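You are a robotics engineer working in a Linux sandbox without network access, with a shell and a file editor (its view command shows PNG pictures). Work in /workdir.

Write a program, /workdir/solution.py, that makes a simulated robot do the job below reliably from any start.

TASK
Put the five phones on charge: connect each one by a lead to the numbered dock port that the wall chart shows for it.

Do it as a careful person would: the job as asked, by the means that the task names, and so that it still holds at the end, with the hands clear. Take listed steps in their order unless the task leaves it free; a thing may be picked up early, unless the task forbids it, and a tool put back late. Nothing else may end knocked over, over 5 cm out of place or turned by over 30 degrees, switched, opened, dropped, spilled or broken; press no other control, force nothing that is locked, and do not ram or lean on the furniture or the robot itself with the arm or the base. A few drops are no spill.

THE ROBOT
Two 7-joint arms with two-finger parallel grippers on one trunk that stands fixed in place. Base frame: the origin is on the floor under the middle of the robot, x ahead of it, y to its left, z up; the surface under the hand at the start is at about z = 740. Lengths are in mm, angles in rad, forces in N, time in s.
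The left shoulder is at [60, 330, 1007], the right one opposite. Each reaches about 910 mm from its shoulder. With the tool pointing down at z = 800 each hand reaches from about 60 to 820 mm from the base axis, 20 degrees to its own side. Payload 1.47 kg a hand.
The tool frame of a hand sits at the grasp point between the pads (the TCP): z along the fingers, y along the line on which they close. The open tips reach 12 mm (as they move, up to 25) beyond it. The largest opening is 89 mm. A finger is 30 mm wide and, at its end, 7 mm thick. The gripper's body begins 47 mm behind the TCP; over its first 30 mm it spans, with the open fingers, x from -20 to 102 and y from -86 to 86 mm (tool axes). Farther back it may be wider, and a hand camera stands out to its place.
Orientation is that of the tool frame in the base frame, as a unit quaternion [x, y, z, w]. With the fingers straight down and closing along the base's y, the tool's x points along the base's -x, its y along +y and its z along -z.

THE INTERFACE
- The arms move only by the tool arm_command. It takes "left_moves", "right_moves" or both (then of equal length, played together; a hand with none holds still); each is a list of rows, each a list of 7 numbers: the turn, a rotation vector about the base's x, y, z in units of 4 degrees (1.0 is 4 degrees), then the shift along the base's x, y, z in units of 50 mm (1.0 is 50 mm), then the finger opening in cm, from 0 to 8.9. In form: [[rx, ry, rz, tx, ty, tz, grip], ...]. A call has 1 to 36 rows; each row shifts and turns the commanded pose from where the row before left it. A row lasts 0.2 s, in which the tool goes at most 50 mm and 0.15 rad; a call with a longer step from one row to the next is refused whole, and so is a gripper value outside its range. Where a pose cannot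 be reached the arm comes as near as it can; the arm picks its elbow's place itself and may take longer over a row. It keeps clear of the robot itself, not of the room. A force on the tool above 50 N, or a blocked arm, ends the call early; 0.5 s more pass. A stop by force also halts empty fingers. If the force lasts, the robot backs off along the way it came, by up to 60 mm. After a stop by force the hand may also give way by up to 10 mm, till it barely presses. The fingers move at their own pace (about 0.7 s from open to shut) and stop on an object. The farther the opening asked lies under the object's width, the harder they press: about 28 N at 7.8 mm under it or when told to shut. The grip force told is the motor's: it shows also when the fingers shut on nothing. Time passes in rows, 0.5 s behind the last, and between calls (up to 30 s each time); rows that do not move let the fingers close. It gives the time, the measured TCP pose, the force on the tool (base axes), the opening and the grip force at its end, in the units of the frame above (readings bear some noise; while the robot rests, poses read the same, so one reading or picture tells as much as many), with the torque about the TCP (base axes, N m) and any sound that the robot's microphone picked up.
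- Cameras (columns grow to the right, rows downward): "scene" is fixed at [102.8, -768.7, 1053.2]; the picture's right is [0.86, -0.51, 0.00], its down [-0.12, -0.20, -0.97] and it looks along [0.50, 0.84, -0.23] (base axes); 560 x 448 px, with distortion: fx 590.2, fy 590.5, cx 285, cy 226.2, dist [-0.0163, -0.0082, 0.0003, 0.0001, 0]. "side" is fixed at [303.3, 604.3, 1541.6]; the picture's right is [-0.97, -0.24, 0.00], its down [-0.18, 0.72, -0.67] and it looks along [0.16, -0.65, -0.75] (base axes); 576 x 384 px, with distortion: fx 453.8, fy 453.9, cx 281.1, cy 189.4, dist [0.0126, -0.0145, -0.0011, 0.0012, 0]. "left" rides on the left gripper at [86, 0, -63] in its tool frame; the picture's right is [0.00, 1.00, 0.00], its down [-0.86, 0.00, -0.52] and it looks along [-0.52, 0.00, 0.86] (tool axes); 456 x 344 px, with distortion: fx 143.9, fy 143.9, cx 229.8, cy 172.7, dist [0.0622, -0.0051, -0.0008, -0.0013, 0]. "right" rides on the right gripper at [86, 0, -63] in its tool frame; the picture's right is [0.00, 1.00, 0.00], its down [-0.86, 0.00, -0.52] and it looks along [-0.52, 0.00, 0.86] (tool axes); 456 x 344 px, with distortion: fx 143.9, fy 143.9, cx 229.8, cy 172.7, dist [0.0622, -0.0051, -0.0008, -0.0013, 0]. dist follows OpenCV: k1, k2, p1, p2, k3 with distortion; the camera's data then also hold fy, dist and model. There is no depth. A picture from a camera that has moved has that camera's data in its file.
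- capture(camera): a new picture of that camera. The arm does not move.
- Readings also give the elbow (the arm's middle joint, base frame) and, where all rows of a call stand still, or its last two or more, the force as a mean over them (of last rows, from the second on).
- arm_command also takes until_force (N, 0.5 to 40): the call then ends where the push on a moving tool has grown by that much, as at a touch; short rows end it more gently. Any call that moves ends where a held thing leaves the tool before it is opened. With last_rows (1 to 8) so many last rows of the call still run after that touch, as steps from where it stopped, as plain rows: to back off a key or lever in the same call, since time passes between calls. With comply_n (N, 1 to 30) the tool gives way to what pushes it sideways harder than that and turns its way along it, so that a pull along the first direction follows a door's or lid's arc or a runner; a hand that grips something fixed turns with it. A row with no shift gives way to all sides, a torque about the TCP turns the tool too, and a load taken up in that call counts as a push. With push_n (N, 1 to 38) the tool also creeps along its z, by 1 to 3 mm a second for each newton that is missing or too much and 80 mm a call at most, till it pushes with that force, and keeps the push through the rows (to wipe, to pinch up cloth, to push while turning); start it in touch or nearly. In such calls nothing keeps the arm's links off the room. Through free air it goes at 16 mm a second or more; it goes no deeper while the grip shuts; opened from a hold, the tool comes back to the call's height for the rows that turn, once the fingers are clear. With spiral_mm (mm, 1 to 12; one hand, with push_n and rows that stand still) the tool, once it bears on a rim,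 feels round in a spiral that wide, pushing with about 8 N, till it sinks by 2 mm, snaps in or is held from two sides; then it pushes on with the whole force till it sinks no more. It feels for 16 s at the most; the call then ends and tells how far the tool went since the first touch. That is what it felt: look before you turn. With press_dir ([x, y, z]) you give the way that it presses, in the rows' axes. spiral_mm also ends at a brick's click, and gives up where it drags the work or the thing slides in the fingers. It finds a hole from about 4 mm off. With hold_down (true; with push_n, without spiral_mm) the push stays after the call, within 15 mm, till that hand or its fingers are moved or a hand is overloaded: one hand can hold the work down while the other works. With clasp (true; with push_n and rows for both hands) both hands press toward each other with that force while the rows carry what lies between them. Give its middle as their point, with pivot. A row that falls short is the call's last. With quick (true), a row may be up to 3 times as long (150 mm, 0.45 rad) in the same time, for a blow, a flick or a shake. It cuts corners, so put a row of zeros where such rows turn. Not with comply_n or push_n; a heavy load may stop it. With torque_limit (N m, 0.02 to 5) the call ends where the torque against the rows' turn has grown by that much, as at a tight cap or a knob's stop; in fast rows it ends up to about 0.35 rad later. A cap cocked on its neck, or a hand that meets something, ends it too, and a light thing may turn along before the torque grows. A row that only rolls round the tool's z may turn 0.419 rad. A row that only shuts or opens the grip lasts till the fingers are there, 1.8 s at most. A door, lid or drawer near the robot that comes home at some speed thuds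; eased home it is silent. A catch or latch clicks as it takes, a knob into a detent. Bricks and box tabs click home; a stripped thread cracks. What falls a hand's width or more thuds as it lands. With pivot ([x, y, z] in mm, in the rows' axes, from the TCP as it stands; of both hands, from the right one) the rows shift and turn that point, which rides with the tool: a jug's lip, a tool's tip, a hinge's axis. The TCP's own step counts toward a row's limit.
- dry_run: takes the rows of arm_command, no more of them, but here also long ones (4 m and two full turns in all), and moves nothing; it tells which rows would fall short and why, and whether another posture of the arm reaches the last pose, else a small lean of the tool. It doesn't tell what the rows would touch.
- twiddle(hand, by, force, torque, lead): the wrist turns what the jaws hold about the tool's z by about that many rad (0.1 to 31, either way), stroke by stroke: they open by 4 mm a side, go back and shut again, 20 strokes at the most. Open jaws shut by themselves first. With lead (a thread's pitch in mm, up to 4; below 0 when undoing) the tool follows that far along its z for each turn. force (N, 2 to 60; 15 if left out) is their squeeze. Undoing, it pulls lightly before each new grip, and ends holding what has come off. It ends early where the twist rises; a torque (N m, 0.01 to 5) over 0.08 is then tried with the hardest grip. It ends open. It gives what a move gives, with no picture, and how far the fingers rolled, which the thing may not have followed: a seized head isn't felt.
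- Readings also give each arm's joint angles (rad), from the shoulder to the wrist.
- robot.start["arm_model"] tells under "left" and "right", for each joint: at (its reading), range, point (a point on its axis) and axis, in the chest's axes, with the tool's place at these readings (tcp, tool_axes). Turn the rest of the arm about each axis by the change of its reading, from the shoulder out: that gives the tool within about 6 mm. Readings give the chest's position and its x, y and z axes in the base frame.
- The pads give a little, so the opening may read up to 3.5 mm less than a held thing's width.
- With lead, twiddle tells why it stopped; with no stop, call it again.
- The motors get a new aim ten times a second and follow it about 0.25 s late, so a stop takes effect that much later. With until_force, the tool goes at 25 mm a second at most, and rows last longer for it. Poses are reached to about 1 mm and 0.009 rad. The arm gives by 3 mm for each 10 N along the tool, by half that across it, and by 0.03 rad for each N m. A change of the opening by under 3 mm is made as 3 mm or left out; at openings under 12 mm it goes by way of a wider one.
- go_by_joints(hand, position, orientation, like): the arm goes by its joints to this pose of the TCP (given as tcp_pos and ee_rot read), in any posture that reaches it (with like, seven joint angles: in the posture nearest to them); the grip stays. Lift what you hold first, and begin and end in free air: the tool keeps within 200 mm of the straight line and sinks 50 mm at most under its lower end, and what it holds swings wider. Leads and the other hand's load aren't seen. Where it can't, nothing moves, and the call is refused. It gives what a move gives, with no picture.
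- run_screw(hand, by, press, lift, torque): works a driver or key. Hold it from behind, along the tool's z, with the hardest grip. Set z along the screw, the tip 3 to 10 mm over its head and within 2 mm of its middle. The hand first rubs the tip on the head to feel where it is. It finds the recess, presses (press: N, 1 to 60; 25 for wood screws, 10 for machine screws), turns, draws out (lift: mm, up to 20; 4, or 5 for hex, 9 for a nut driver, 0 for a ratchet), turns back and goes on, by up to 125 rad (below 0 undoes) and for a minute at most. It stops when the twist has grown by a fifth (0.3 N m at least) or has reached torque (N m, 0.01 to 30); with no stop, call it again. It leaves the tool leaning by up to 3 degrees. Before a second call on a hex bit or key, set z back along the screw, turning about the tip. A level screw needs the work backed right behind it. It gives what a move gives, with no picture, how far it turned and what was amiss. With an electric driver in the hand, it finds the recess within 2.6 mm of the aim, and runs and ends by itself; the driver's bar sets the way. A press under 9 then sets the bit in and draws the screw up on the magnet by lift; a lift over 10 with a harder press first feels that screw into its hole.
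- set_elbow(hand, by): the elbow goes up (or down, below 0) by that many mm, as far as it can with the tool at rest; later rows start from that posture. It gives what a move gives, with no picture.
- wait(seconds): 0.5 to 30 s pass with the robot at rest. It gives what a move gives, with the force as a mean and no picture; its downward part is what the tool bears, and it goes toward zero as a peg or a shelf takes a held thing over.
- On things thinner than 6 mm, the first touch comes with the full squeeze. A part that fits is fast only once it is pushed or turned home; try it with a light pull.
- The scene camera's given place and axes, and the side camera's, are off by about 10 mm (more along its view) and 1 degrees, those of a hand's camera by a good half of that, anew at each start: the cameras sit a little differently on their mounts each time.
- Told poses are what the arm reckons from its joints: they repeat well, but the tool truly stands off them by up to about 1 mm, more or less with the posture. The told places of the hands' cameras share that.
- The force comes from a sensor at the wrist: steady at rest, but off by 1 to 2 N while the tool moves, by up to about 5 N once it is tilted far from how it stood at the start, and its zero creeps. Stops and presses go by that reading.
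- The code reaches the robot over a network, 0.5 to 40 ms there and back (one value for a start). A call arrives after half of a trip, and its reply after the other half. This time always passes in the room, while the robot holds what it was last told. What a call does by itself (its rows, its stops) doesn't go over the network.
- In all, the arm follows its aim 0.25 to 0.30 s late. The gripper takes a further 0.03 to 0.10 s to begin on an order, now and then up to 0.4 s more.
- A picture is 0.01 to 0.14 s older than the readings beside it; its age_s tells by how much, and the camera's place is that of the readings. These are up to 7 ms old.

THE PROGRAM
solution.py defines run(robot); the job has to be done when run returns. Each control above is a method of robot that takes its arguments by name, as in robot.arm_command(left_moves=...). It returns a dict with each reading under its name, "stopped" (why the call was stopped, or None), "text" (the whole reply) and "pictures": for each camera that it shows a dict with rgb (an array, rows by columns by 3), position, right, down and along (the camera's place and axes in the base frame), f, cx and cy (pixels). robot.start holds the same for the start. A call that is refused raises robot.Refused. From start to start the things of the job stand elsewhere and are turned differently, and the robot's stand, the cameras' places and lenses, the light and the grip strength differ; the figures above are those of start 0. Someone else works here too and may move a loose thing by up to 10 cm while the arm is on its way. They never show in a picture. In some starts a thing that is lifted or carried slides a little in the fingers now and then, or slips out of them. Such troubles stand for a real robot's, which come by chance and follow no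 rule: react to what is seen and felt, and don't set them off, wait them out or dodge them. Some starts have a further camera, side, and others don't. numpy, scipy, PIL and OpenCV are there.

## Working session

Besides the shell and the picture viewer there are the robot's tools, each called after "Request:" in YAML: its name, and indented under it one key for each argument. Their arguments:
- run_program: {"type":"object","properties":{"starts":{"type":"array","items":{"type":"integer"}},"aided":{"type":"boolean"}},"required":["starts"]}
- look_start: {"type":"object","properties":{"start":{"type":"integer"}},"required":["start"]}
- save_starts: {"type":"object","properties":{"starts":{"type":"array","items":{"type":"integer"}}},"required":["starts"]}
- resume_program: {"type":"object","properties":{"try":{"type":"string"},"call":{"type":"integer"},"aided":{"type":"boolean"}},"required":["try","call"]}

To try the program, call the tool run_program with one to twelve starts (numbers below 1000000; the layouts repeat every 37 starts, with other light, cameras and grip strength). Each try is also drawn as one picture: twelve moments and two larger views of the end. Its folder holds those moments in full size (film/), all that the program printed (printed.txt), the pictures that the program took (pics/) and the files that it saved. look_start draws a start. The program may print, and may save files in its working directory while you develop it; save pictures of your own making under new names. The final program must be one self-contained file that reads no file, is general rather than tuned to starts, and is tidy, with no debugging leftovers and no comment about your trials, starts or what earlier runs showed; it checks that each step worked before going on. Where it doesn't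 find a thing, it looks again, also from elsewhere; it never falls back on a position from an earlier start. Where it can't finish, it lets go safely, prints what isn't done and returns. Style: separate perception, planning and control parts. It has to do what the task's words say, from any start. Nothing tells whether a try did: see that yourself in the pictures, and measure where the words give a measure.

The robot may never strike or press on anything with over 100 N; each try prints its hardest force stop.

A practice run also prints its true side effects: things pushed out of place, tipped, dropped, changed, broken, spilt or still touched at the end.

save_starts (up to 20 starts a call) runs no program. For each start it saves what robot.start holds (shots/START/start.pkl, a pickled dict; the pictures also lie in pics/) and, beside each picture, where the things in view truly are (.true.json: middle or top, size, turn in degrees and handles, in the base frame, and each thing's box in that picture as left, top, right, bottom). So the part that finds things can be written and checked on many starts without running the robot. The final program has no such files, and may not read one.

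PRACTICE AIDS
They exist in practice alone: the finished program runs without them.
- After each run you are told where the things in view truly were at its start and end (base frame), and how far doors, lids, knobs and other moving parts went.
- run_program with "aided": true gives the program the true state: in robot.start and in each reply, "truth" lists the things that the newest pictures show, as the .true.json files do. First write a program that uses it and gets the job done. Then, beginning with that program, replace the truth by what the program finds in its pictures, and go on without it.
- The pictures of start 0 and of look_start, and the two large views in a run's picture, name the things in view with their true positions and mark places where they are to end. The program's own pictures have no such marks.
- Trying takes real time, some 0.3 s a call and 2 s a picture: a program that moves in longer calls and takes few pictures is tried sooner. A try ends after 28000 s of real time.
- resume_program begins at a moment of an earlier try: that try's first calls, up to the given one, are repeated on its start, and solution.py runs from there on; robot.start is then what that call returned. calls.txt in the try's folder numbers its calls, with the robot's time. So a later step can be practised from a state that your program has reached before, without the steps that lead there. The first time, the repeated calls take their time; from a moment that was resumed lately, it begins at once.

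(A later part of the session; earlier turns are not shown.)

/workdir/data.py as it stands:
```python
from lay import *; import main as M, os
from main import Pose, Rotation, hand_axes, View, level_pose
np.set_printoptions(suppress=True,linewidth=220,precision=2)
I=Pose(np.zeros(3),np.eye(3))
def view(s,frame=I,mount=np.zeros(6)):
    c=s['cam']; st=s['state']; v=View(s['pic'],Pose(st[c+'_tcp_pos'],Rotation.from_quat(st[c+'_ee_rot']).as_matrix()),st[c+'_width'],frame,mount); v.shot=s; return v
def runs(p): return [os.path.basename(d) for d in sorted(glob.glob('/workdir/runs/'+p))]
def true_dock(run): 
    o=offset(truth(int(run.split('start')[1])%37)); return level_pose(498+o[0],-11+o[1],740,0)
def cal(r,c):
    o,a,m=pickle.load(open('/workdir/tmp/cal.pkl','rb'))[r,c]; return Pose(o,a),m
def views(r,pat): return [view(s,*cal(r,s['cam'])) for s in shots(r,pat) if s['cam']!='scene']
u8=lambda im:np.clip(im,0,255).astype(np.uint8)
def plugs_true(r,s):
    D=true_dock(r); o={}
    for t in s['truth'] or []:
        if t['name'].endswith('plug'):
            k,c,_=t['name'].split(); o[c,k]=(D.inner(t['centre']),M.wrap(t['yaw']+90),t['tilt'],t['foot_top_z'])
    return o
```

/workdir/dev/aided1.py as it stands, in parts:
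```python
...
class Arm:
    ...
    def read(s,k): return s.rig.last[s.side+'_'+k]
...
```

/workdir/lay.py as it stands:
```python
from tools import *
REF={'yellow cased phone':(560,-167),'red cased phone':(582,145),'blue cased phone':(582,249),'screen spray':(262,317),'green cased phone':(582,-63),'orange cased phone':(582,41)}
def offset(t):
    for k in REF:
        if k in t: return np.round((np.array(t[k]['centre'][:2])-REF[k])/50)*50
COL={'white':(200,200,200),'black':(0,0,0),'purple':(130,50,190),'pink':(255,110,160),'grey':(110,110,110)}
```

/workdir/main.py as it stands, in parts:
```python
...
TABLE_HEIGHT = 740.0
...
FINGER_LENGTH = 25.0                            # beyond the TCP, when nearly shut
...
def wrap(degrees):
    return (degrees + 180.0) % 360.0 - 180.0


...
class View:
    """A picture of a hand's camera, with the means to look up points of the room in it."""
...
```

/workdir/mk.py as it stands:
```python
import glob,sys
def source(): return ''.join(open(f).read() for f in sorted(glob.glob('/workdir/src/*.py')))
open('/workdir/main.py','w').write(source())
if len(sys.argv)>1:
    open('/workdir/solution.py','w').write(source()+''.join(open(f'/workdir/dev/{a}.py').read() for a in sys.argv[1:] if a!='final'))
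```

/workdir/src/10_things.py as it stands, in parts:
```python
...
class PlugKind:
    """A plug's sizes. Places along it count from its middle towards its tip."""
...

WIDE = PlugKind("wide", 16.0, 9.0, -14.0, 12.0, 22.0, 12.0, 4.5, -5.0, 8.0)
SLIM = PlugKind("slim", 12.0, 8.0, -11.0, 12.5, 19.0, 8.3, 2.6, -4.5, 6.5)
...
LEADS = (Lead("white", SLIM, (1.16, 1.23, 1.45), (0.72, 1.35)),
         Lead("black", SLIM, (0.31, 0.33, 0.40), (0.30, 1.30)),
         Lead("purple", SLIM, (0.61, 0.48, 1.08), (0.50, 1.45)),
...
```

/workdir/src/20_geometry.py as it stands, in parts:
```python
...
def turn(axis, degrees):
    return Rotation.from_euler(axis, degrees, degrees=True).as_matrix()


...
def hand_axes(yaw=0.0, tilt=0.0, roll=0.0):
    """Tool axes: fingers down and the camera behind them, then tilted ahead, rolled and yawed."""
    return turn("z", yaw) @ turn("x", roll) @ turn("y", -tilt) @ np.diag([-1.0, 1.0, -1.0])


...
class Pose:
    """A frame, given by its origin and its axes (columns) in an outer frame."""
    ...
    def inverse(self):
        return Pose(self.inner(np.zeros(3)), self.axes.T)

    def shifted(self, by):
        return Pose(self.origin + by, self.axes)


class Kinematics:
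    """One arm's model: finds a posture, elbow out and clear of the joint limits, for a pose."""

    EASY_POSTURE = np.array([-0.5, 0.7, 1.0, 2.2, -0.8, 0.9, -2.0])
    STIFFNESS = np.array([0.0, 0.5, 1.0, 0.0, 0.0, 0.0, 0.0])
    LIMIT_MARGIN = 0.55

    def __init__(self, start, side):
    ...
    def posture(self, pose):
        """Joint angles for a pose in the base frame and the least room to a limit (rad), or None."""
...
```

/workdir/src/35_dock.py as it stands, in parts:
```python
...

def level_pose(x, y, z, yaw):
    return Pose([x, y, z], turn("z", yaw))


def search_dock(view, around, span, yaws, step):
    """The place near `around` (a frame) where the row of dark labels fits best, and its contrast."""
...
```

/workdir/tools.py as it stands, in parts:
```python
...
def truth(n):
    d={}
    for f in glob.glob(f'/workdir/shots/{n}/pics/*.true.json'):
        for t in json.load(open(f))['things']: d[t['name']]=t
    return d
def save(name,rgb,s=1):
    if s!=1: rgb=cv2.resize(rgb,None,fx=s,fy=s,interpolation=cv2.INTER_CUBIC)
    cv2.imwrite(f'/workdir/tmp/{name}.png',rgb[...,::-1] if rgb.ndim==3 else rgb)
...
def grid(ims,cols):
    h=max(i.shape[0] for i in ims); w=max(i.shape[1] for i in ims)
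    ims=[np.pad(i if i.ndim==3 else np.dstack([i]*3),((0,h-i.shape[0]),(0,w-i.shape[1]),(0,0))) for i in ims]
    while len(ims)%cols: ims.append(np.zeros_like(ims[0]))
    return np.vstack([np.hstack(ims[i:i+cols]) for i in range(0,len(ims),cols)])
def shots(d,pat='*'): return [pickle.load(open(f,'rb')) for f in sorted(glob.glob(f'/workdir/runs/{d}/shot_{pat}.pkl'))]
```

View /workdir/start0/pics/000_side.png

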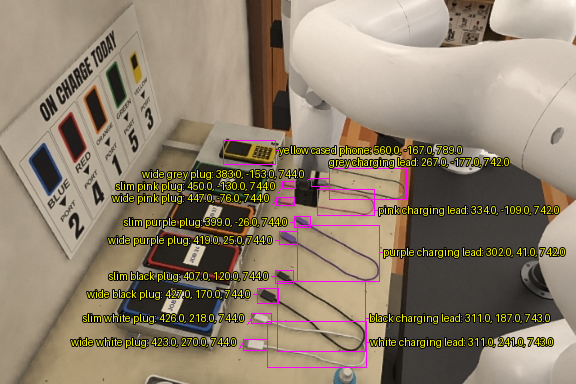

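View /workdir/start0/pics/000_scene.png

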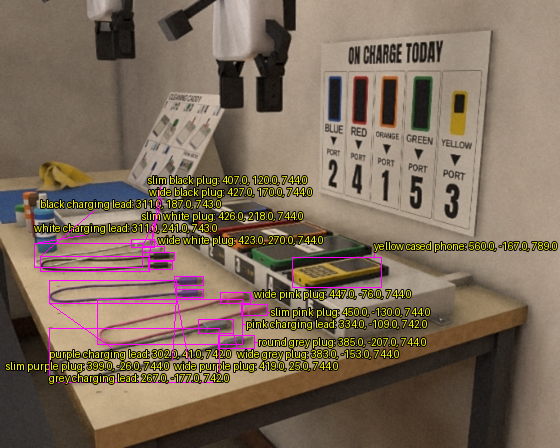

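```bash
cd /workdir; python - <<'E'
from data import *
for n in range(37):
    t=truth(n); o=offset(t); D=np.array([498+o[0],-11+o[1]])
    s=f'{n:2d} o{o.astype(int)} '
    for c in('white','black','purple','pink','grey'):
        for k in ('wide','round' if c=='grey' else 'slim'):
            p=t.get(f'{k} {c} plug')
            if p is None: s+=' ----------------'; continue
            q=np.array(p['centre'][:2])-D
            s+=f" {q[0]:4.0f},{q[1]:4.0f},{M.wrap(p['yaw']+90):4.0f}{'*' if p['centre'][2]>745.5 or p['tilt']>5 else ' '}"
        s+='|'
    print(s)
E
ls runs/009_start0 | head -20; cat runs/009_start0/printed.txt | tail -30
```

```text
 0 o[0 0]   -75, 281,   5*  -72, 229,  -7*|  -71, 181, -16*  -91, 131, -20*|  -79,  36, -21*  -99, -15, -21*|  -51, -65,   3*  -48,-119,   3*| -115,-142,  -1* -113,-196,  -1*|
 1 o[ 50 100]  -108, 237, -13* -120, 184, -13*|  -56, 164, -15*  -70, 112, -15*|  -70,  62,   4*  -66,   8,   4*|  -81, -54,  -6*  -87,-108,  -6*|  -77,-193, -22*  -93,-244, -22*|
 2 o[   0 -100]   -76, 265,  13*  -77, 210,   9*| -109, 148, -10* -119,  95, -15*|  -54,  85,  14*  -45,  31,  10*| -116, -44, -34* -131, -99, -27*| -123,-152,  -7* -126,-206,  -7*|
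 3 o[0 0]  -120, 304,  24*  -77, 262,  21*|  -95, 154, -19* -116, 106, -26*|  -58,  34,  13*  -47, -19,  13*|  -64, -65,  15*  -50,-117,  15*|  -78,-176,  19*  -56,-226,  19*|
 4 o[50 50]   -52, 292, -33*  -81, 247, -33*|  -70, 164,  -3*  -73, 110,  -3*|  -55,  39,   6*  -49, -14,   6*|  -41, -68,   4*  -37,-122,   4*|  -89,-169,  12*  -74,-221,  12*|
 5 o[50  0]  -101, 274,  29*  -72, 228,  29*| -104, 129, -14* -122,  79, -19*|  -63,  74,  15*  -49,  22,  15*|  -80, -57,  15*  -66,-109,  15*|  -90,-201,  16*  -71,-252,  16*|
 6 o[0 0]   -78, 259,   4*  -74, 205,   4*| -109, 143,  -3* -112,  89,  -3*|  -52,  68, -24*  -73,  18, -24*| -112, -68,  21* -112,-123,  20*| -135,-169,  -2* -125,-223,   0*|
 7 o[0 0]   -59, 278,   1*  -59, 224,   1*|  -87, 167,  15*  -73, 115,  15*|  -52,  34,   6*  -47,   8,   7*|  -48, -56,  -6*  -58,-108, -12*|  -62,-177, -31*  -87,-225, -31*|
 8 o[50 50]   -85, 251,   7*  -78, 197,   7*|  -62, 146,  20*  -44,  95,  20*|  -76,  35,  14*  -78, -12,  13*| -106, -61,  -6* -103,-111,  -4*|  -73,-170, -17*  -85,-223, -17*|
 9 o[100   0]   -67, 261,  -3*  -70, 207,  -3*| -102, 128, -23* -123,  78, -23*|  -44,  37, -15*  -58, -15, -15*|  -99, -67, -21* -118,-118, -21*| -141,-173,  29* -112,-219,  29*|
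10 o[100 -50]  -135, 202,  -1* -137, 153,  -1*|  -68, 157, -23*  -90, 107, -25*|  -62,  46,  22*  -42,  -4,  22*| -125,  30,  13* -113, -23,  13*| -153,-151,  37* -116,-192,  37*|
11 o[0 0]  -113, 282, -18* -130, 231, -18*|  -72, 149,   8*  -63,  96,   8*|  -59,  42,  -8*  -67, -12,  -8*|  -68, -63,  21*  -48,-113,  21*|  -73,-208,  13*  -57,-260,  13*|
12 o[ 0 50]  -109, 283, -10* -118, 229, -10*| -101, 171,  -4* -104, 117,  -4*|  -94,  50,  14*  -80,  -2,  14*|  -61, -74,   2*  -58,-128,   2*| -117,-157,   8* -105,-210,   8*|
13 o[100 -50]   -59, 328,   7*  -52, 275,   7*|  -69, 146, -24*  -90,  97, -24*|  -81,  43,  14*  -67, -10,  14*|  -99, -63,   8*  -96,-116,   4*| -111,-169,  -6* -114,-223, -11*|
14 o[ 100 -100]  -100, 253,  -6* -105, 200,  -6*|  -41, 197,  -1*  -41, 143,  -1*|  -96,  43, -15* -110,  -9, -15*|  -48,  -5,  -2*  -49, -59,  -2*| -123,-190,  31*  -91,-234,  31*|
15 o[ 0 50]   -43, 266,   5*  -38, 212,   5*| -116, 139, -13* -128,  86, -13*|  -68,  47,  11*  -58,  -6,  11*|  -70, -72,  20*  -52,-122,  20*|  -97,-185,  13*  -81,-236,  13*|
16 o[0 0]   -92, 301, -11*  -57, 256,   0*|  -77, 167, -27* -101, 121, -29*|  -97,  28,   6*  -91, -25,   6*|  -56, -78,  -5*  -62,-132,  -6*| -131,-174, -22* -135,-225, -28*|
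17 o[0 0]   -83, 288, -12*  -94, 235, -12*|  -86, 192,   6*  -80, 138,   6*|  -85,  86,  -8*  -92,  32,  -8*| -115, -26, -11* -125, -79, -11*|  -96,-182, -21* -112,-233, -21*|
18 o[0 0]   -71, 273, -22*  -90, 222, -22*|  -76, 137,   1*  -75,  83,   1*|  -63,  37,   1*  -62, -17,   1*|  -99, -79,  14*  -86,-131,  14*|  -86,-181,   7*  -76,-234,   7*|
19 o[50 50]   -85, 311,  21*  -65, 260,  21*|  -85, 168,   4*  -81, 114,   4*|  -75,  49,  -9*  -84,  -4,  -9*| -100, -44,   4*  -96, -98,   4*|  -83,-164,  22*  -59,-213,  22*|
20 o[0 0]   -98, 294,  28*  -72, 247,  28*|  -84, 166,  36*  -51, 123,  37*| -100,  48,  -8* -107,  -6,  -7*|  -93, -45,   7*  -86, -99,   7*| -104,-184, -15* -115,-237, -15*|
21 o[100  50]  -133, 189, -12* -144, 136, -12*|  -71, 174,  29*  -45, 127,  29*|  -80,  70,  32*  -53,  25,  27*|  -85, -60,  -4*  -91,-113,  -9*| -113,-191,  29*  -83,-236,  29*|
22 o[ 0 50]  -120, 279, -19* -137, 228, -19*|  -69, 174,  30*  -43, 126,  28*|  -64,  79,  -3*  -68,  26,  -5*|  -85, -69,   9*  -76,-122,   9*| -135,-137,  19* -114,-186,  19*|
23 o[ 50 -50]  -137, 242, -14* -150, 189, -14*|  -52, 187,  12*  -41, 134,  12*|  -72,  43,  21*  -61,  -7,  20*|  -80, -70, -13*  -89,-120, -17*|  -63,-181,  12*  -48,-233,  12*|
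24 o[  0 100]   -77, 314, -14*  -90, 261, -14*|  -79, 192,  16*  -64, 140,  16*|  -43,  42,   5*  -37, -12,   6*| -123,  78,  16* -108,  26,  15*|  -74,-148,  -1*  -71,-202,  -1*|
25 o[  0 -50]   -41, 321, -25*  -63, 272, -25*|  -86, 191,   4*  -87, 137,   0*|  -82,  59, -28* -108,  11, -28*|  -43, -15, -13*  -55, -68, -13*|  -73,-154, -18*  -86,-207, -18*|
26 o[   0 -100]  -126, 240,   3* -123, 186,   3*| -128,  24, -13* -140, -29, -13*|  -61,  54,  13*  -49,   1,  13*|  -59, -64,   4*  -55,-118,   4*| -119, -98,   1* -113,-152,   1*|
27 o[50  0]   -95, 249,  36*  -65, 204,  36*| -112, 155,  29*  -87, 108,  28*|  -74,  39,   6*  -68, -15,   6*| -101, -72,  28*  -73,-118,  34*| -153,-154,  11* -142,-198,  14*|
28 o[0 0]   -87, 277,  22*  -58, 229,  31*|  -82, 169, -20* -102, 119, -19*|  -67,  59, -10*  -77,   6, -10*|  -63, -65,  24*  -54,-118,  24*|  -49,-165,   8*  -40,-219,   4*|
29 o[0 0]   -91, 260,  -7*  -97, 206,  -7*| -101, 172,  -6* -107, 118,  -6*| -103,  55,  16*  -88,   4,  16*| -116, -38,  11* -112, -94,   6*|  -61,-159, -30*  -85,-208, -30*|
30 o[0 0]   -69, 272, -33*  -99, 226, -33*| -107, 165,  -1* -108, 111,  -1*|  -55,  34,   0*  -54, -20,   0*| -131, -46,  25* -107, -95,  25*| -146,-150,  26* -119,-197,  26*|
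31 o[  0 -50]  -154, 251,  24* -132, 202,  24*|  -73, 178,  30*  -72, 123,  32*|  -50,  62,   5*  -44,   9,   3*| -122,  21,  -3* -138, -40,  -6*|  -78,-149,  -5*  -79,-203,  -5*|
32 o[ 50 100]   -43, 304, -17*  -59, 252, -17*|  -66, 141, -37*  -98,  97, -37*| -110,  32,  16*  -72, -12,  22*|  -80, -49, 177*  -94, -93, 148*|  -74,-175, -37* -104,-221, -37*|
33 o[0 0]   -93, 285, -33* -122, 239, -33*|  -94, 197,   2*  -92, 143,   2*|  -77,  43,  10*  -67, -10,  10*|  -65, -80,  -8*  -72,-134,  -8*| -118,-185,  19*  -97,-234,  19*|
34 o[0 0]   -53, 289, -23*  -74, 239, -23*|  -81, 156, -20* -100, 106, -20*|  -52,  57,   3*  -50,   3,   3*| -127,  21,   4* -123, -33,   4*|  -75,-181,  31*  -44,-225,  31*|
35 o[  0 100]  -103, 274,   7*  -96, 220,   7*|  -71, 169,  -8*  -78, 115,  -8*|  -91,  41,   0*  -92, -13,   0*| -103, -66, -13* -115,-119, -13*| -110,-178,  23*  -85,-226,  23*|
36 o[  0 -50]  -116, 289,  37*  -84, 246,  33*|  -66, 183,  14*  -51, 133,   9*|  -68,  37, -11*  -78, -17, -11*|  -98, -74,  -3* -101,-128,  -3*| -112,-175,  28*  -82,-221,  28*|
calls.txt
film
film.png
log.txt
pics
printed.txt
shot_001_left_cal0.pkl
shot_002_left_cal1.pkl
shot_003_left_cal2.pkl
shot_004_left_cal3.pkl
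shot_005_left_cal4.pkl
shot_006_right_cal0.pkl
shot_007_right_cal1.pkl
shot_008_right_cal2.pkl
shot_009_right_cal3.pkl
shot_010_right_cal4.pkl
shot_011_left_survey.pkl
shot_012_right_survey.pkl
shot_013_scene_survey.pkl
shot_014_right_hover.pkl
```

View /workdir/runs/009_start7/film.png

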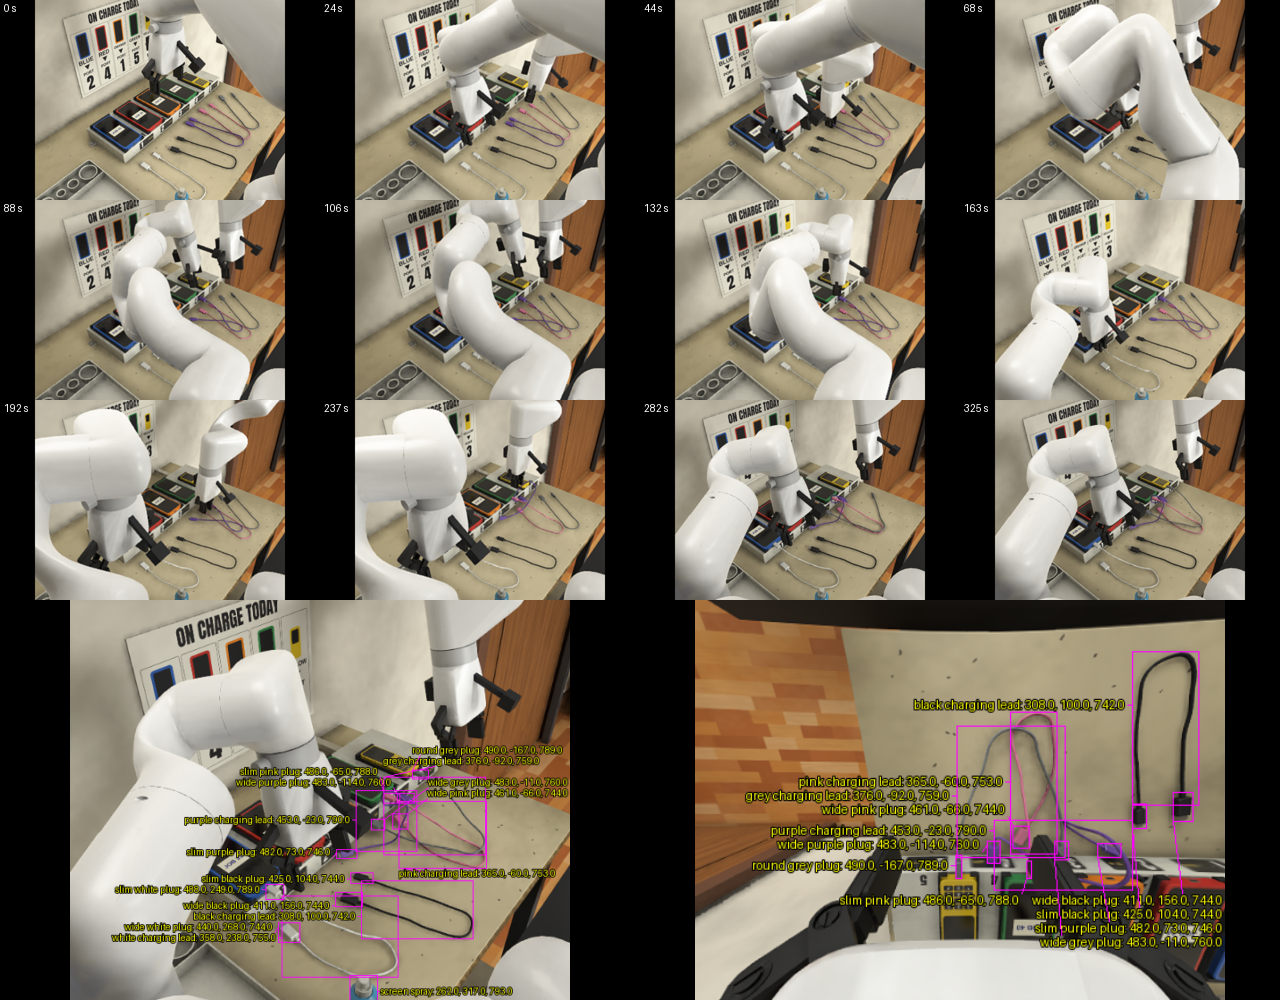

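```bash
cd /workdir; python - <<'E'
import re
p='src/10_things.py'; s=open(p).read()
s=s.replace('WIDE = PlugKind("wide", 16.0, 9.0, -14.0, 12.0,','WIDE = PlugKind("wide", 16.0, 9.0, -13.0, 13.0,')
s=s.replace('(0.30, 1.30))','(0.30, 1.60))')
open(p,'w').write(s)
E
python mk.py; python t_close.py '01[01]*'; python t_plug.py '01[01]*'; grep -h "pink\|PUSH\|SEATED" runs/009_start7/log.txt | cut -c1-200 | head -30
```

```text
0.1468355655670166
('near', 'black', 'wide') 7 mean [ 1.17 -0.84  0.43  0.28  4.15] sd [1.25 1.02 0.9 ] min [ 0.25 -0.14]
('near', 'grey', 'wide') 8 mean [ 0.1   0.45 -0.38  0.29 14.27] sd [0.36 0.85 0.86] min [  0.2  -24.03]
('near', 'pink', 'wide') 6 mean [ 1.06  0.18 -0.33  0.31  9.74] sd [0.34 0.84 0.47] min [ 0.24 -0.15]
('near', 'purple', 'wide') 7 mean [ 0.38 -0.48 -0.29  0.27  2.89] sd [0.48 0.44 0.88] min [0.24 0.47]
('near', 'white', 'wide') 4 mean [-0.35 -0.42  0.    0.28 13.52] sd [0.65 0.81 1.  ] min [ 0.26 11.53]
('over', 'black', 'wide') 7 mean [ -0.26  -0.34   0.29   0.87 108.48] sd [0.61 0.63 0.45] min [ 0.83 93.4 ]
('over', 'grey', 'round') 1 mean [ 0.8  -0.9   0.    0.53  6.63] sd [0. 0. 0.] min [0.53 6.63]
('over', 'grey', 'wide') 7 mean [ -0.18   0.3    0.     0.8  143.07] sd [0.36 0.76 0.  ] min [  0.74 129.2 ]
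('over', 'pink', 'wide') 6 mean [ -0.36   0.39   0.     0.88 120.52] sd [0.29 0.56 0.58] min [  0.84 105.68]
('over', 'purple', 'wide') 7 mean [-0.73 -0.44  0.14  0.81 90.58] sd [0.5  0.56 0.64] min [ 0.76 69.44]
('over', 'white', 'wide') 4 mean [ -0.16  -0.16   0.25   0.93 135.57] sd [0.54 0.64 0.43] min [  0.91 124.44]
010_start10 black wide True [-68.51 156.98] -22 0.85 459 near ('black', 'wide') [0.46 0.21]
010_start10 purple slim True [-41.88  -3.88] 20 0.73 323 near ('purple', 'slim') [-0.16 -0.08]
010_start10 white slim True [-136.8   151.85] -2 0.76 310 near ('white', 'slim') [-0.24  1.14]
010_start10 grey wide True [-230.    322.95] 50 0.19 126 near ('white', 'wide') [ -31.59 -150.52]
010_start10 grey wide True [-153.8  -151.08] 38 0.85 494 near ('grey', 'wide') [ 0.68 -0.43]
011_start58 black slim True [-151.12  144.15] 2 0.17 66 near ('white', 'slim') [ 6.83 -8.39]
011_start58 purple slim True [-53.28  25.55] 26 0.81 329 near ('purple', 'slim') [ 0.01 -0.62]
011_start58 black wide True [-70.63 174.63] 28 0.94 477 near ('black', 'wide') [-0.62 -0.38]
011_start58 black slim True [-145.   146.6] -162 0.34 143 near ('white', 'slim') [ 2.32 10.39]
011_start58 grey round False [-224.03  327.71] 66 0.18 88 near ('white', 'wide') [ -89.69 -139.58]
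011_start58 white wide True [  -4.9  -335.83] 90 0.23 150 near ('grey', 'round') [99.83 78.1 ]
011_start58 white wide True [  -5.08 -335.84] 92 0.23 149 near ('grey', 'round') [102.5   74.39]
011_start61 purple slim True [-37.4  -10.44] 4 0.77 350 near ('purple', 'slim') [ 0.29 -1.59]
011_start61 grey round False [-224.85  331.68] 74 0.2 95 near ('white', 'wide') [  23.76 -146.99]
011_start61 purple slim True [-38.41 -12.44] 6 0.69 279 near ('purple', 'slim') [1.45 0.29]
011_start61 grey wide True [ -75.52 -148.02] 2 0.74 389 near ('grey', 'wide') [ 1.52 -0.03]
011_start61 grey wide True [ -75.2  -147.77] 0 0.68 385 near ('grey', 'wide') [ 1.2  -0.23]
011_start63 black slim True [-160.66   36.21] 158 0.18 69 near ('black', 'wide') [-34.85  -0.91]
011_start63 purple slim True [-48.8   1.9] 12 0.72 322 near ('purple', 'slim') [-0.38 -0.84]
011_start63 white slim True [  -3.4  -313.96] 90 0.21 97 near ('grey', 'round') [161.96 109.6 ]
011_start63 white slim True [  -4.05 -313.48] 92 0.21 96 near ('grey', 'round') [165.18 103.25]
011_start63 white slim True [  -4.25 -313.51] 92 0.21 96 near ('grey', 'round') [165.21 103.05]
011_start63 white slim True [  -3.9  -324.56] -90 0.2 93 near ('grey', 'round') [-172.56 -109.1 ]
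011_start63 white slim True [  -3.9  -323.06] -90 0.2 94 near ('grey', 'round') [-171.06 -109.1 ]
011_start68 black slim False [-73.18 177.67] 32 0.97 475 near ('black', 'wide') [0.33 0.19]
011_start68 purple slim True [-44.62   9.1 ] 2 0.75 318 near ('purple', 'slim') [ 0.61 -0.12]
011_start68 black wide True [-72.63 178.57] 30 0.92 466 near ('black', 'wide') [-0.6  -0.31]
011_start68 grey wide True [-229.6   323.82] 56 0.17 112 near ('white', 'wide') [ -18.1  -103.39]
011_start68 purple slim True [-45.3   8. ] 4 0.76 330 near ('purple', 'slim') [1.37 0.9 ]
011_start68 grey wide True [ -78.95 -149.11] -4 0.8 424 near ('grey', 'wide') [0.94 0.18]
011_start68 grey wide True [ -79.27 -149.43] -4 0.75 443 near ('grey', 'wide') [1.24 0.52]
011_start69 black wide True [-66.99 141.69] -36 0.91 458 near ('black', 'wide') [1.2  0.02]
011_start69 purple slim True [-72.8  -11.49] 22 0.84 357 near ('purple', 'slim') [ 0.55 -0.77]
011_start69 grey wide True [-65.7  142.17] -34 0.45 227 near ('black', 'wide') [ 0.41 -1.14]
011_start69 white wide True [-42.3  304.89] -16 0.88 505 near ('white', 'wide') [-0.43 -1.05]
011_start69 grey round False [-229.26  318.08] -112 0.28 134 near ('white', 'slim') [ -2.52 182.62]
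011_start69 grey round False [-229.57  318.25] -112 0.28 134 near ('white', 'slim') [ -2.47 182.97]
011_start69 purple slim True [-74.15 -13.26] 22 0.64 234 near ('purple', 'slim') [2.46 0.37]
011_start69 pink slim True [-163.84  -48.53] 148 0.39 120 near ('pink', 'slim') [-82.79   0.7 ]
011_start69 grey wide True [ -73.93 -175.2 ] -36 0.79 401 near ('grey', 'wide') [-0.18  0.12]
011_start71 black wide True [-82.02 157.49] -20 0.9 485 near ('black', 'wide') [ 1.47 -1.06]
011_start71 purple slim True [-49.4    3.67] 2 0.78 332 near ('purple', 'slim') [-0.62 -0.65]
011_start71 grey wide False [-229.38  330.03] -74 0.19 137 near ('white', 'slim') [130.34 124.27]
011_start71 purple slim True [-49.7    2.14] 4 0.74 315 near ('purple', 'slim') [-0.24  0.87]
0.3594200611114502
('black', 'slim') 7 mean [  0.22  -0.41   0.29   0.66 282.98  17.79] sd [0.74 0.41 0.7 ] min [  0.43 187.8    0.71]
('black', 'wide') 6 mean [  0.48  -1.63   0.     0.78 512.42  47.56] sd [0.3  1.01 0.82] min [  0.71 483.55   3.91]
('grey', 'round') 8 mean [  0.89   0.13   0.75   0.5  179.69  37.1 ] sd [0.35 0.93 1.2 ] min [ 0.26 93.47  0.62]
('grey', 'wide') 5 mean [  0.46   0.37   0.6    0.73 455.64  69.13] sd [0.83 0.86 0.8 ] min [  0.6  407.13  17.27]
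('pink', 'slim') 7 mean [ -0.56  -0.13   1.     0.78 343.56  16.34] sd [0.55 0.64 0.76] min [  0.71 291.5    3.25]
('pink', 'wide') 9 mean [  0.13   0.08   0.44   0.78 487.09  61.09] sd [0.53 0.57 0.83] min [  0.71 438.2   12.94]
('purple', 'slim') 1 mean [  0.05   0.07   0.     0.66 301.96  10.21] sd [0. 0. 0.] min [  0.66 301.96  10.21]
('purple', 'wide') 7 mean [  0.11  -0.35  -1.14   0.7  429.9   38.92] sd [0.59 0.59 1.25] min [  0.64 392.51  12.37]
('white', 'slim') 8 mean [ -0.58  -0.5    0.12   0.81 360.72  23.68] sd [0.47 0.6  1.05] min [  0.75 328.49  10.45]
('white', 'wide') 6 mean [ -0.01  -0.56   0.5    0.79 498.19  60.24] sd [0.47 0.68 0.96] min [  0.71 456.57  15.18]
PUSH wide purple plug 0 0 True depth 8.8 [-9.1  1.   2.2] [ 8.8 -0.3  0.5]
SEATED wide purple plug [ 8.6 -0.3  0.4] [0.1 0.1 0.2]
PUSH slim white plug 0 0 True depth 6.9 [-15.1   0.1   0.8] [6.9 0.3 0.7]
SEATED slim white plug [6.4 0.8 1.7] [-0.1  0.2 -0.2]
JOB wide pink plug [450.0, -67.0, 744.0] -6.0 90 [740.0, 749.0] [ 498. -219.  759.]
GRIP {'name': 'wide pink plug', 'centre': [451.0, -68.0, 744.0], 'size': [16.0, 9.0, 44.0], 'yaw': -97.0, 'tilt': 90, 'foot_top_z': [740.0, 749.0]} [441.8 -74.1 773.8]
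JOB slim pink plug [440.0, -119.0, 744.0] -12.0 90 [740.0, 748.0] [500.  -63.  788.7]
GRIP {'name': 'slim pink plug', 'centre': [440.0, -119.0, 744.0], 'size': [12.0, 8.0, 38.0], 'yaw': -102.0, 'tilt': 90, 'foot_top_z': [740.0, 748.0]} [ 436.  -118.   766.1]
PRE {'name': 'slim pink plug', 'centre': [477.0, -63.0, 788.0], 'size': [12.0, 8.0, 38.0], 'yaw': -90.0, 'tilt': 90, 'foot_top_z': [784.0, 792.0]} [473.1 -63.6 810.4]
PUSH slim pink plug 0 0 True depth 6.6 [-26.5  -1.5   3.1] [ 6.6 -0.2  0.6]
SEATED slim pink plug [ 6.  -0.5  2.6] [0.2 0.2 0.5]
AFTER {'name': 'slim pink plug', 'centre': [486.0, -65.0, 788.0], 'size': [12.0, 8.0, 38.0], 'yaw': -84.0, 'tilt': 92, 'foot_top_z': [784.0, 793.0]}
PUSH wide grey plug 0 0 True depth 7.6 [-17.2   0.   -0.1] [ 7.6 -0.1  1.2]
SEATED wide grey plug [7.3 0.  1. ] [0.  0.5 0. ]
PUSH round grey plug 0 0 True depth 13.5 [-16.4  -0.    0.8] [13.5 -0.2  0.4]
SEATED round grey plug [12.9 -0.5  2. ] [0.2 0.2 0.2]
```

```bash
cd /workdir; python - <<'E'
from data import *
ims=[]
for s in shots('009_start7','*'):
    if s['tag'] in('grip','pre','lift') : ims.append(cv2.resize(s['pic']['rgb'][130:270,150:310],None,fx=1.6,fy=1.6,interpolation=cv2.INTER_CUBIC))
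print(len(ims)); save('b',grid(ims[:20],5))
E
```

```text
20
```

View /workdir/tmp/b.png

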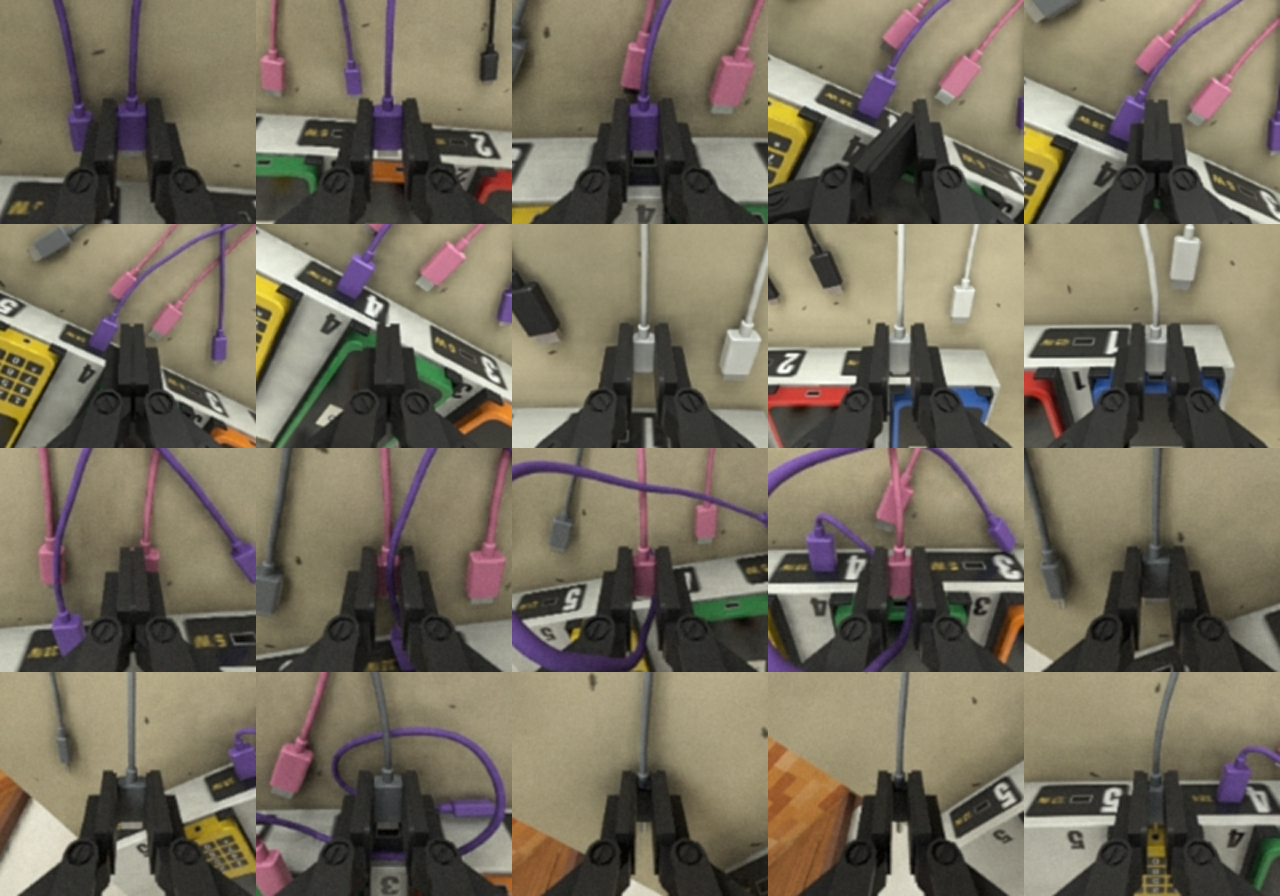

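```bash
cd /workdir; cat > src/60_control.py <<'E'

# ======================================================================================
# Control
# ======================================================================================

class Arm:
    """One arm, with its camera. Poses and forces are given in `frame`.

    Rows are relative to the commanded pose, so that pose is tracked as `aim`.
    """

    MAX_ROWS = 36
    MAX_TURN = 0.12

    def __init__(self, robot, side):
        self.robot, self.side = robot, side
        self.sign = 1 if side == "left" else -1
        self.kinematics = Kinematics(robot.start, side)
        self.reply = robot.start
        self.frame, self.mount = level_pose(0, 0, 0, 0), np.zeros(6)
        self.aim = self.pose
        self.opening = min(self.width, 89.0)
        self.parked = False

    def work_in(self, frame):
        self.aim, self.frame = frame.inverse() @ self.frame @ self.aim, frame

    def _read(self, name):
        return self.reply[f"{self.side}_{name}"]

    @property
    def pose_in_base(self):
        return Pose(self._read("tcp_pos"), Rotation.from_quat(self._read("ee_rot")).as_matrix())

    @property
    def pose(self):
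        return self.frame.inverse() @ self.pose_in_base

    @property
    def width(self):
        return float(self._read("width"))

    @property
    def force(self):
        return self.reply.get(f"{self.side}_mean force", self._read("contact_force")) @ self.frame.axes

    @property
    def heard_snap(self):
        return "snap" in str(self.reply.get("heard", ""))

    def room(self, pose):
        """How far the joints stay from their limits at a pose (rad); below 0 if it is out of reach."""
        found = self.kinematics.posture(self.frame @ pose)
        return -1.0 if found is None else found[1]

    def _rows(self, poses, step):
        rows, last = [], self.aim
        for pose in poses:
            shift = self.frame.axes @ (pose.origin - last.origin)
            spin = self.frame.axes @ Rotation.from_matrix(pose.axes @ last.axes.T).as_rotvec()
            count = int(max(1, np.ceil(np.linalg.norm(shift) / step),
                            np.ceil(np.linalg.norm(spin) / self.MAX_TURN)))
            row = np.r_[np.degrees(spin) / 4 / count, shift / 50 / count, self.opening / 10]
            rows += [row.tolist()] * count
            last = pose
        return rows

    def move(self, *poses, step=35.0, opening=None, rest=0, pressing=False, **options):
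        """Go straight through the poses; tells whether the last one was reached without a stop."""
        if opening is not None:
            self.opening = float(np.clip(opening, 0, 89))
        rows = self._rows(poses, step) + [[0.0] * 6 + [self.opening / 10]] * rest
        for first in range(0, len(rows), self.MAX_ROWS):
            self.reply = self.robot.arm_command(
                **{f"{self.side}_moves": rows[first:first + self.MAX_ROWS]}, **options)
            if self.reply["stopped"] or "out of reach" in self.reply["text"]:
                self.aim = self.pose
                return False
        if poses:
            self.aim = poses[-1]
        if not pressing:
            error = self.pose.origin - self.aim.origin
            if np.linalg.norm(error) > 4.0:
                self.aim = self.pose
                return False
            self.aim = self.aim.shifted(0.25 * error)
        return True

    def shift(self, by, **options):
        return self.move(self.aim.shifted(by), **options)

    def rise_to(self, height, **options):
        return self.aim.origin[2] >= height - 2 or self.move(self.aim.at_height(height), **options)

    def set_opening(self, opening, **options):
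        self.move(opening=opening, rest=2, **options)

    def travel(self, pose):
        """Go through free air by the joints, into an easy posture; tells whether it got there."""
        goal = self.frame @ pose
        found = self.kinematics.posture(goal)
        if found is None:
            return False
        try:
            self.reply = self.robot.go_by_joints(
                hand=self.side, position=goal.origin.tolist(),
                orientation=Rotation.from_matrix(goal.axes).as_quat().tolist(), like=found[0].tolist())
        except self.robot.Refused:
            return self.move(pose)
        arrived = not self.reply["stopped"] and np.linalg.norm(self.pose.origin - pose.origin) < 4.0
        self.aim = pose if arrived else self.pose
        return arrived

    def look(self):
        picture = self.robot.capture(camera=self.side)["pictures"][self.side]
        return View(picture, self.pose_in_base, self.width, self.frame, self.mount)


class Arms:
    """Both arms. One works over the table at a time, while the other waits at its side."""

    CLEAR_HEIGHT = 125.0        # of the TCP: the fingers pass over the dock and its cords
    TRAVEL_HEIGHT = 200.0

    def __init__(self, robot):
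        self.left, self.right = Arm(robot, "left"), Arm(robot, "right")

    def __iter__(self):
        return iter((self.left, self.right))

    def park(self, arm):
        if not arm.parked:
            arm.rise_to(self.TRAVEL_HEIGHT)
            rest = Pose([330, 500 * arm.sign, TABLE_HEIGHT + 280], hand_axes(30 * arm.sign))
            arm.parked = arm.travel(arm.frame.inverse() @ rest)

    def bring(self, arm, pose, opening=None):
        """Take an empty hand to a pose over the table; tells whether it got there."""
        self.park(self.right if arm is self.left else self.left)
        if not arm.parked:
            height = max(pose.origin[2], arm.aim.origin[2], self.CLEAR_HEIGHT - 15)
            path = [end.at_height(height) for end in (arm.aim, pose) if end.origin[2] < height - 2]
            if arm.move(*path, pose, opening=opening, rest=1):
                return True
            arm.rise_to(self.TRAVEL_HEIGHT)
        arm.parked = False
        return (arm.travel(pose.at_height(max(pose.origin[2], self.TRAVEL_HEIGHT)))
                and arm.move(pose, opening=opening, rest=1))


def touch_down(arm, height, force):
    """Lower the hand till it touches something; returns the height of the finger ends there."""
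    arm.move(arm.aim.at_height(height + 6), step=5, until_force=force + 2)
    if not arm.reply["stopped"]:
        arm.move(arm.aim.at_height(height - 4), step=1.2, until_force=force)
    return arm.pose.origin[2] - FINGER_LENGTH


def ease(arm, zero):
    """Let go of the push and the side loads, so that the hand merely holds what it grips."""
    for _ in range(3):
        felt = arm.force - zero
        if np.linalg.norm(felt) < 3.0:
            break
        arm.shift(felt * [0.42, 0.3, 0.22], step=3, rest=2, pressing=True)


def push_home(arm, mouth, kind):
    """Push the held plug in from `mouth`, the pose at which its tip meets the socket.

    The hand gives way to side loads. Tells whether the plug went home; if not, it is drawn back.
    """
    start = mouth.shifted([-3, 0, 0])
    arm.move(start, step=5, rest=2)
    zero, felt, deepest = arm.force, np.zeros(3), -np.inf
    for stroke in (5,) + (3,) * 11:
        arm.shift([stroke, 0.35 * felt[1], 0.25 * felt[2]], step=1.5, rest=2, pressing=True)
        felt, deepest = arm.force - zero, arm.pose.origin[0] - mouth.origin[0]
        if arm.heard_snap:
            ease(arm, zero)
            return True
        if -felt[0] > 36 or (-felt[0] > 14 and deepest < 1.0) or arm.width < kind.width - 4:
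            break
    ease(arm, zero)
    arm.move(Pose([start.origin[0], *arm.aim.origin[1:]], start.axes), step=2, until_force=5)
    return False
E
python - <<'E'
p='/workdir/src/20_geometry.py'; s=open(p).read()
s=s.replace('''        return Pose(self.origin + by, self.axes)

''','''        return Pose(self.origin + by, self.axes)

    def at_height(self, z):
        return Pose([*self.origin[:2], z], self.axes)


def level_pose(x, y, z, yaw):
    return Pose([x, y, z], turn("z", yaw))

''')
open(p,'w').write(s)
p='/workdir/src/35_dock.py'; s=open(p).read()
s=s.replace('''def level_pose(x, y, z, yaw):
    return Pose([x, y, z], turn("z", yaw))


''','')
open(p,'w').write(s)
E
python - <<'E'
from data import *
import time
for r in runs('01[01]*'):
    D=true_dock(r)
    for s in shots(r,'*first')+shots(r,'*cal0'):
        v=view(s); t=time.time()
        F,sc=M.search_dock(v,level_pose(550,0,740,0),(130,200),np.arange(-8,8.1,4),3.0)
        print(r,s['cam'],s['tag'],F.origin-D.origin,round(sc,2),round(time.time()-t,2),end=' || ')
    print()
E
```

```text
010_start10 left first [-13.   8.   0.] 0.62 0.04 || 010_start10 right first [-4.  5.  0.] 0.98 0.04 || 010_start10 left cal0 [-7. -1.  0.] 0.45 0.04 || 010_start10 right cal0 [-4.  2.  0.] 0.47 0.04 || 
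011_start58 left first [ 2. -8.  0.] 1.08 0.03 || 011_start58 right first [ -1. -92.   0.] 0.97 0.04 || 011_start58 left cal0 [-4.  4.  0.] 0.42 0.04 || 011_start58 right cal0 [-4. -2.  0.] 0.47 0.04 || 
011_start61 left first [ -9. -13.   0.] 0.51 0.04 || 011_start61 right first [123.85  73.41   0.  ] 0.33 0.03 || 011_start61 left cal0 [-12.  -4.   0.] 0.4 0.04 || 011_start61 right cal0 [-3.  5.  0.] 0.46 0.03 || 
011_start63 left first [135.12 127.59   0.  ] 0.48 0.04 || 011_start63 right first [111.  49.   0.] 0.64 0.04 || 011_start63 left cal0 [-12.  -5.   0.] 0.37 0.03 || 011_start63 right cal0 [-15. -11.   0.] 0.72 0.04 || 
011_start68 left first [ -6. 206.   0.] 0.4 0.03 || 011_start68 right first [117. -43.   0.] 0.51 0.04 || 011_start68 left cal0 [-3. -1.  0.] 0.43 0.04 || 011_start68 right cal0 [ 6. -1.  0.] 0.43 0.03 || 
011_start69 left first [-8. 20.  0.] 0.46 0.03 || 011_start69 right first [-2.  8.  0.] 0.37 0.04 || 011_start69 left cal0 [-5.  2.  0.] 0.38 0.04 || 011_start69 right cal0 [1. 2. 0.] 0.49 0.04 || 
011_start71 left first [ -6. 105.   0.] 0.42 0.04 || 011_start71 right first [  -6. -105.    0.] 0.61 0.04 || 011_start71 left cal0 [ 0. -6.  0.] 0.42 0.04 || 011_start71 right cal0 [-3. -3.  0.] 0.48 0.03 || 
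```

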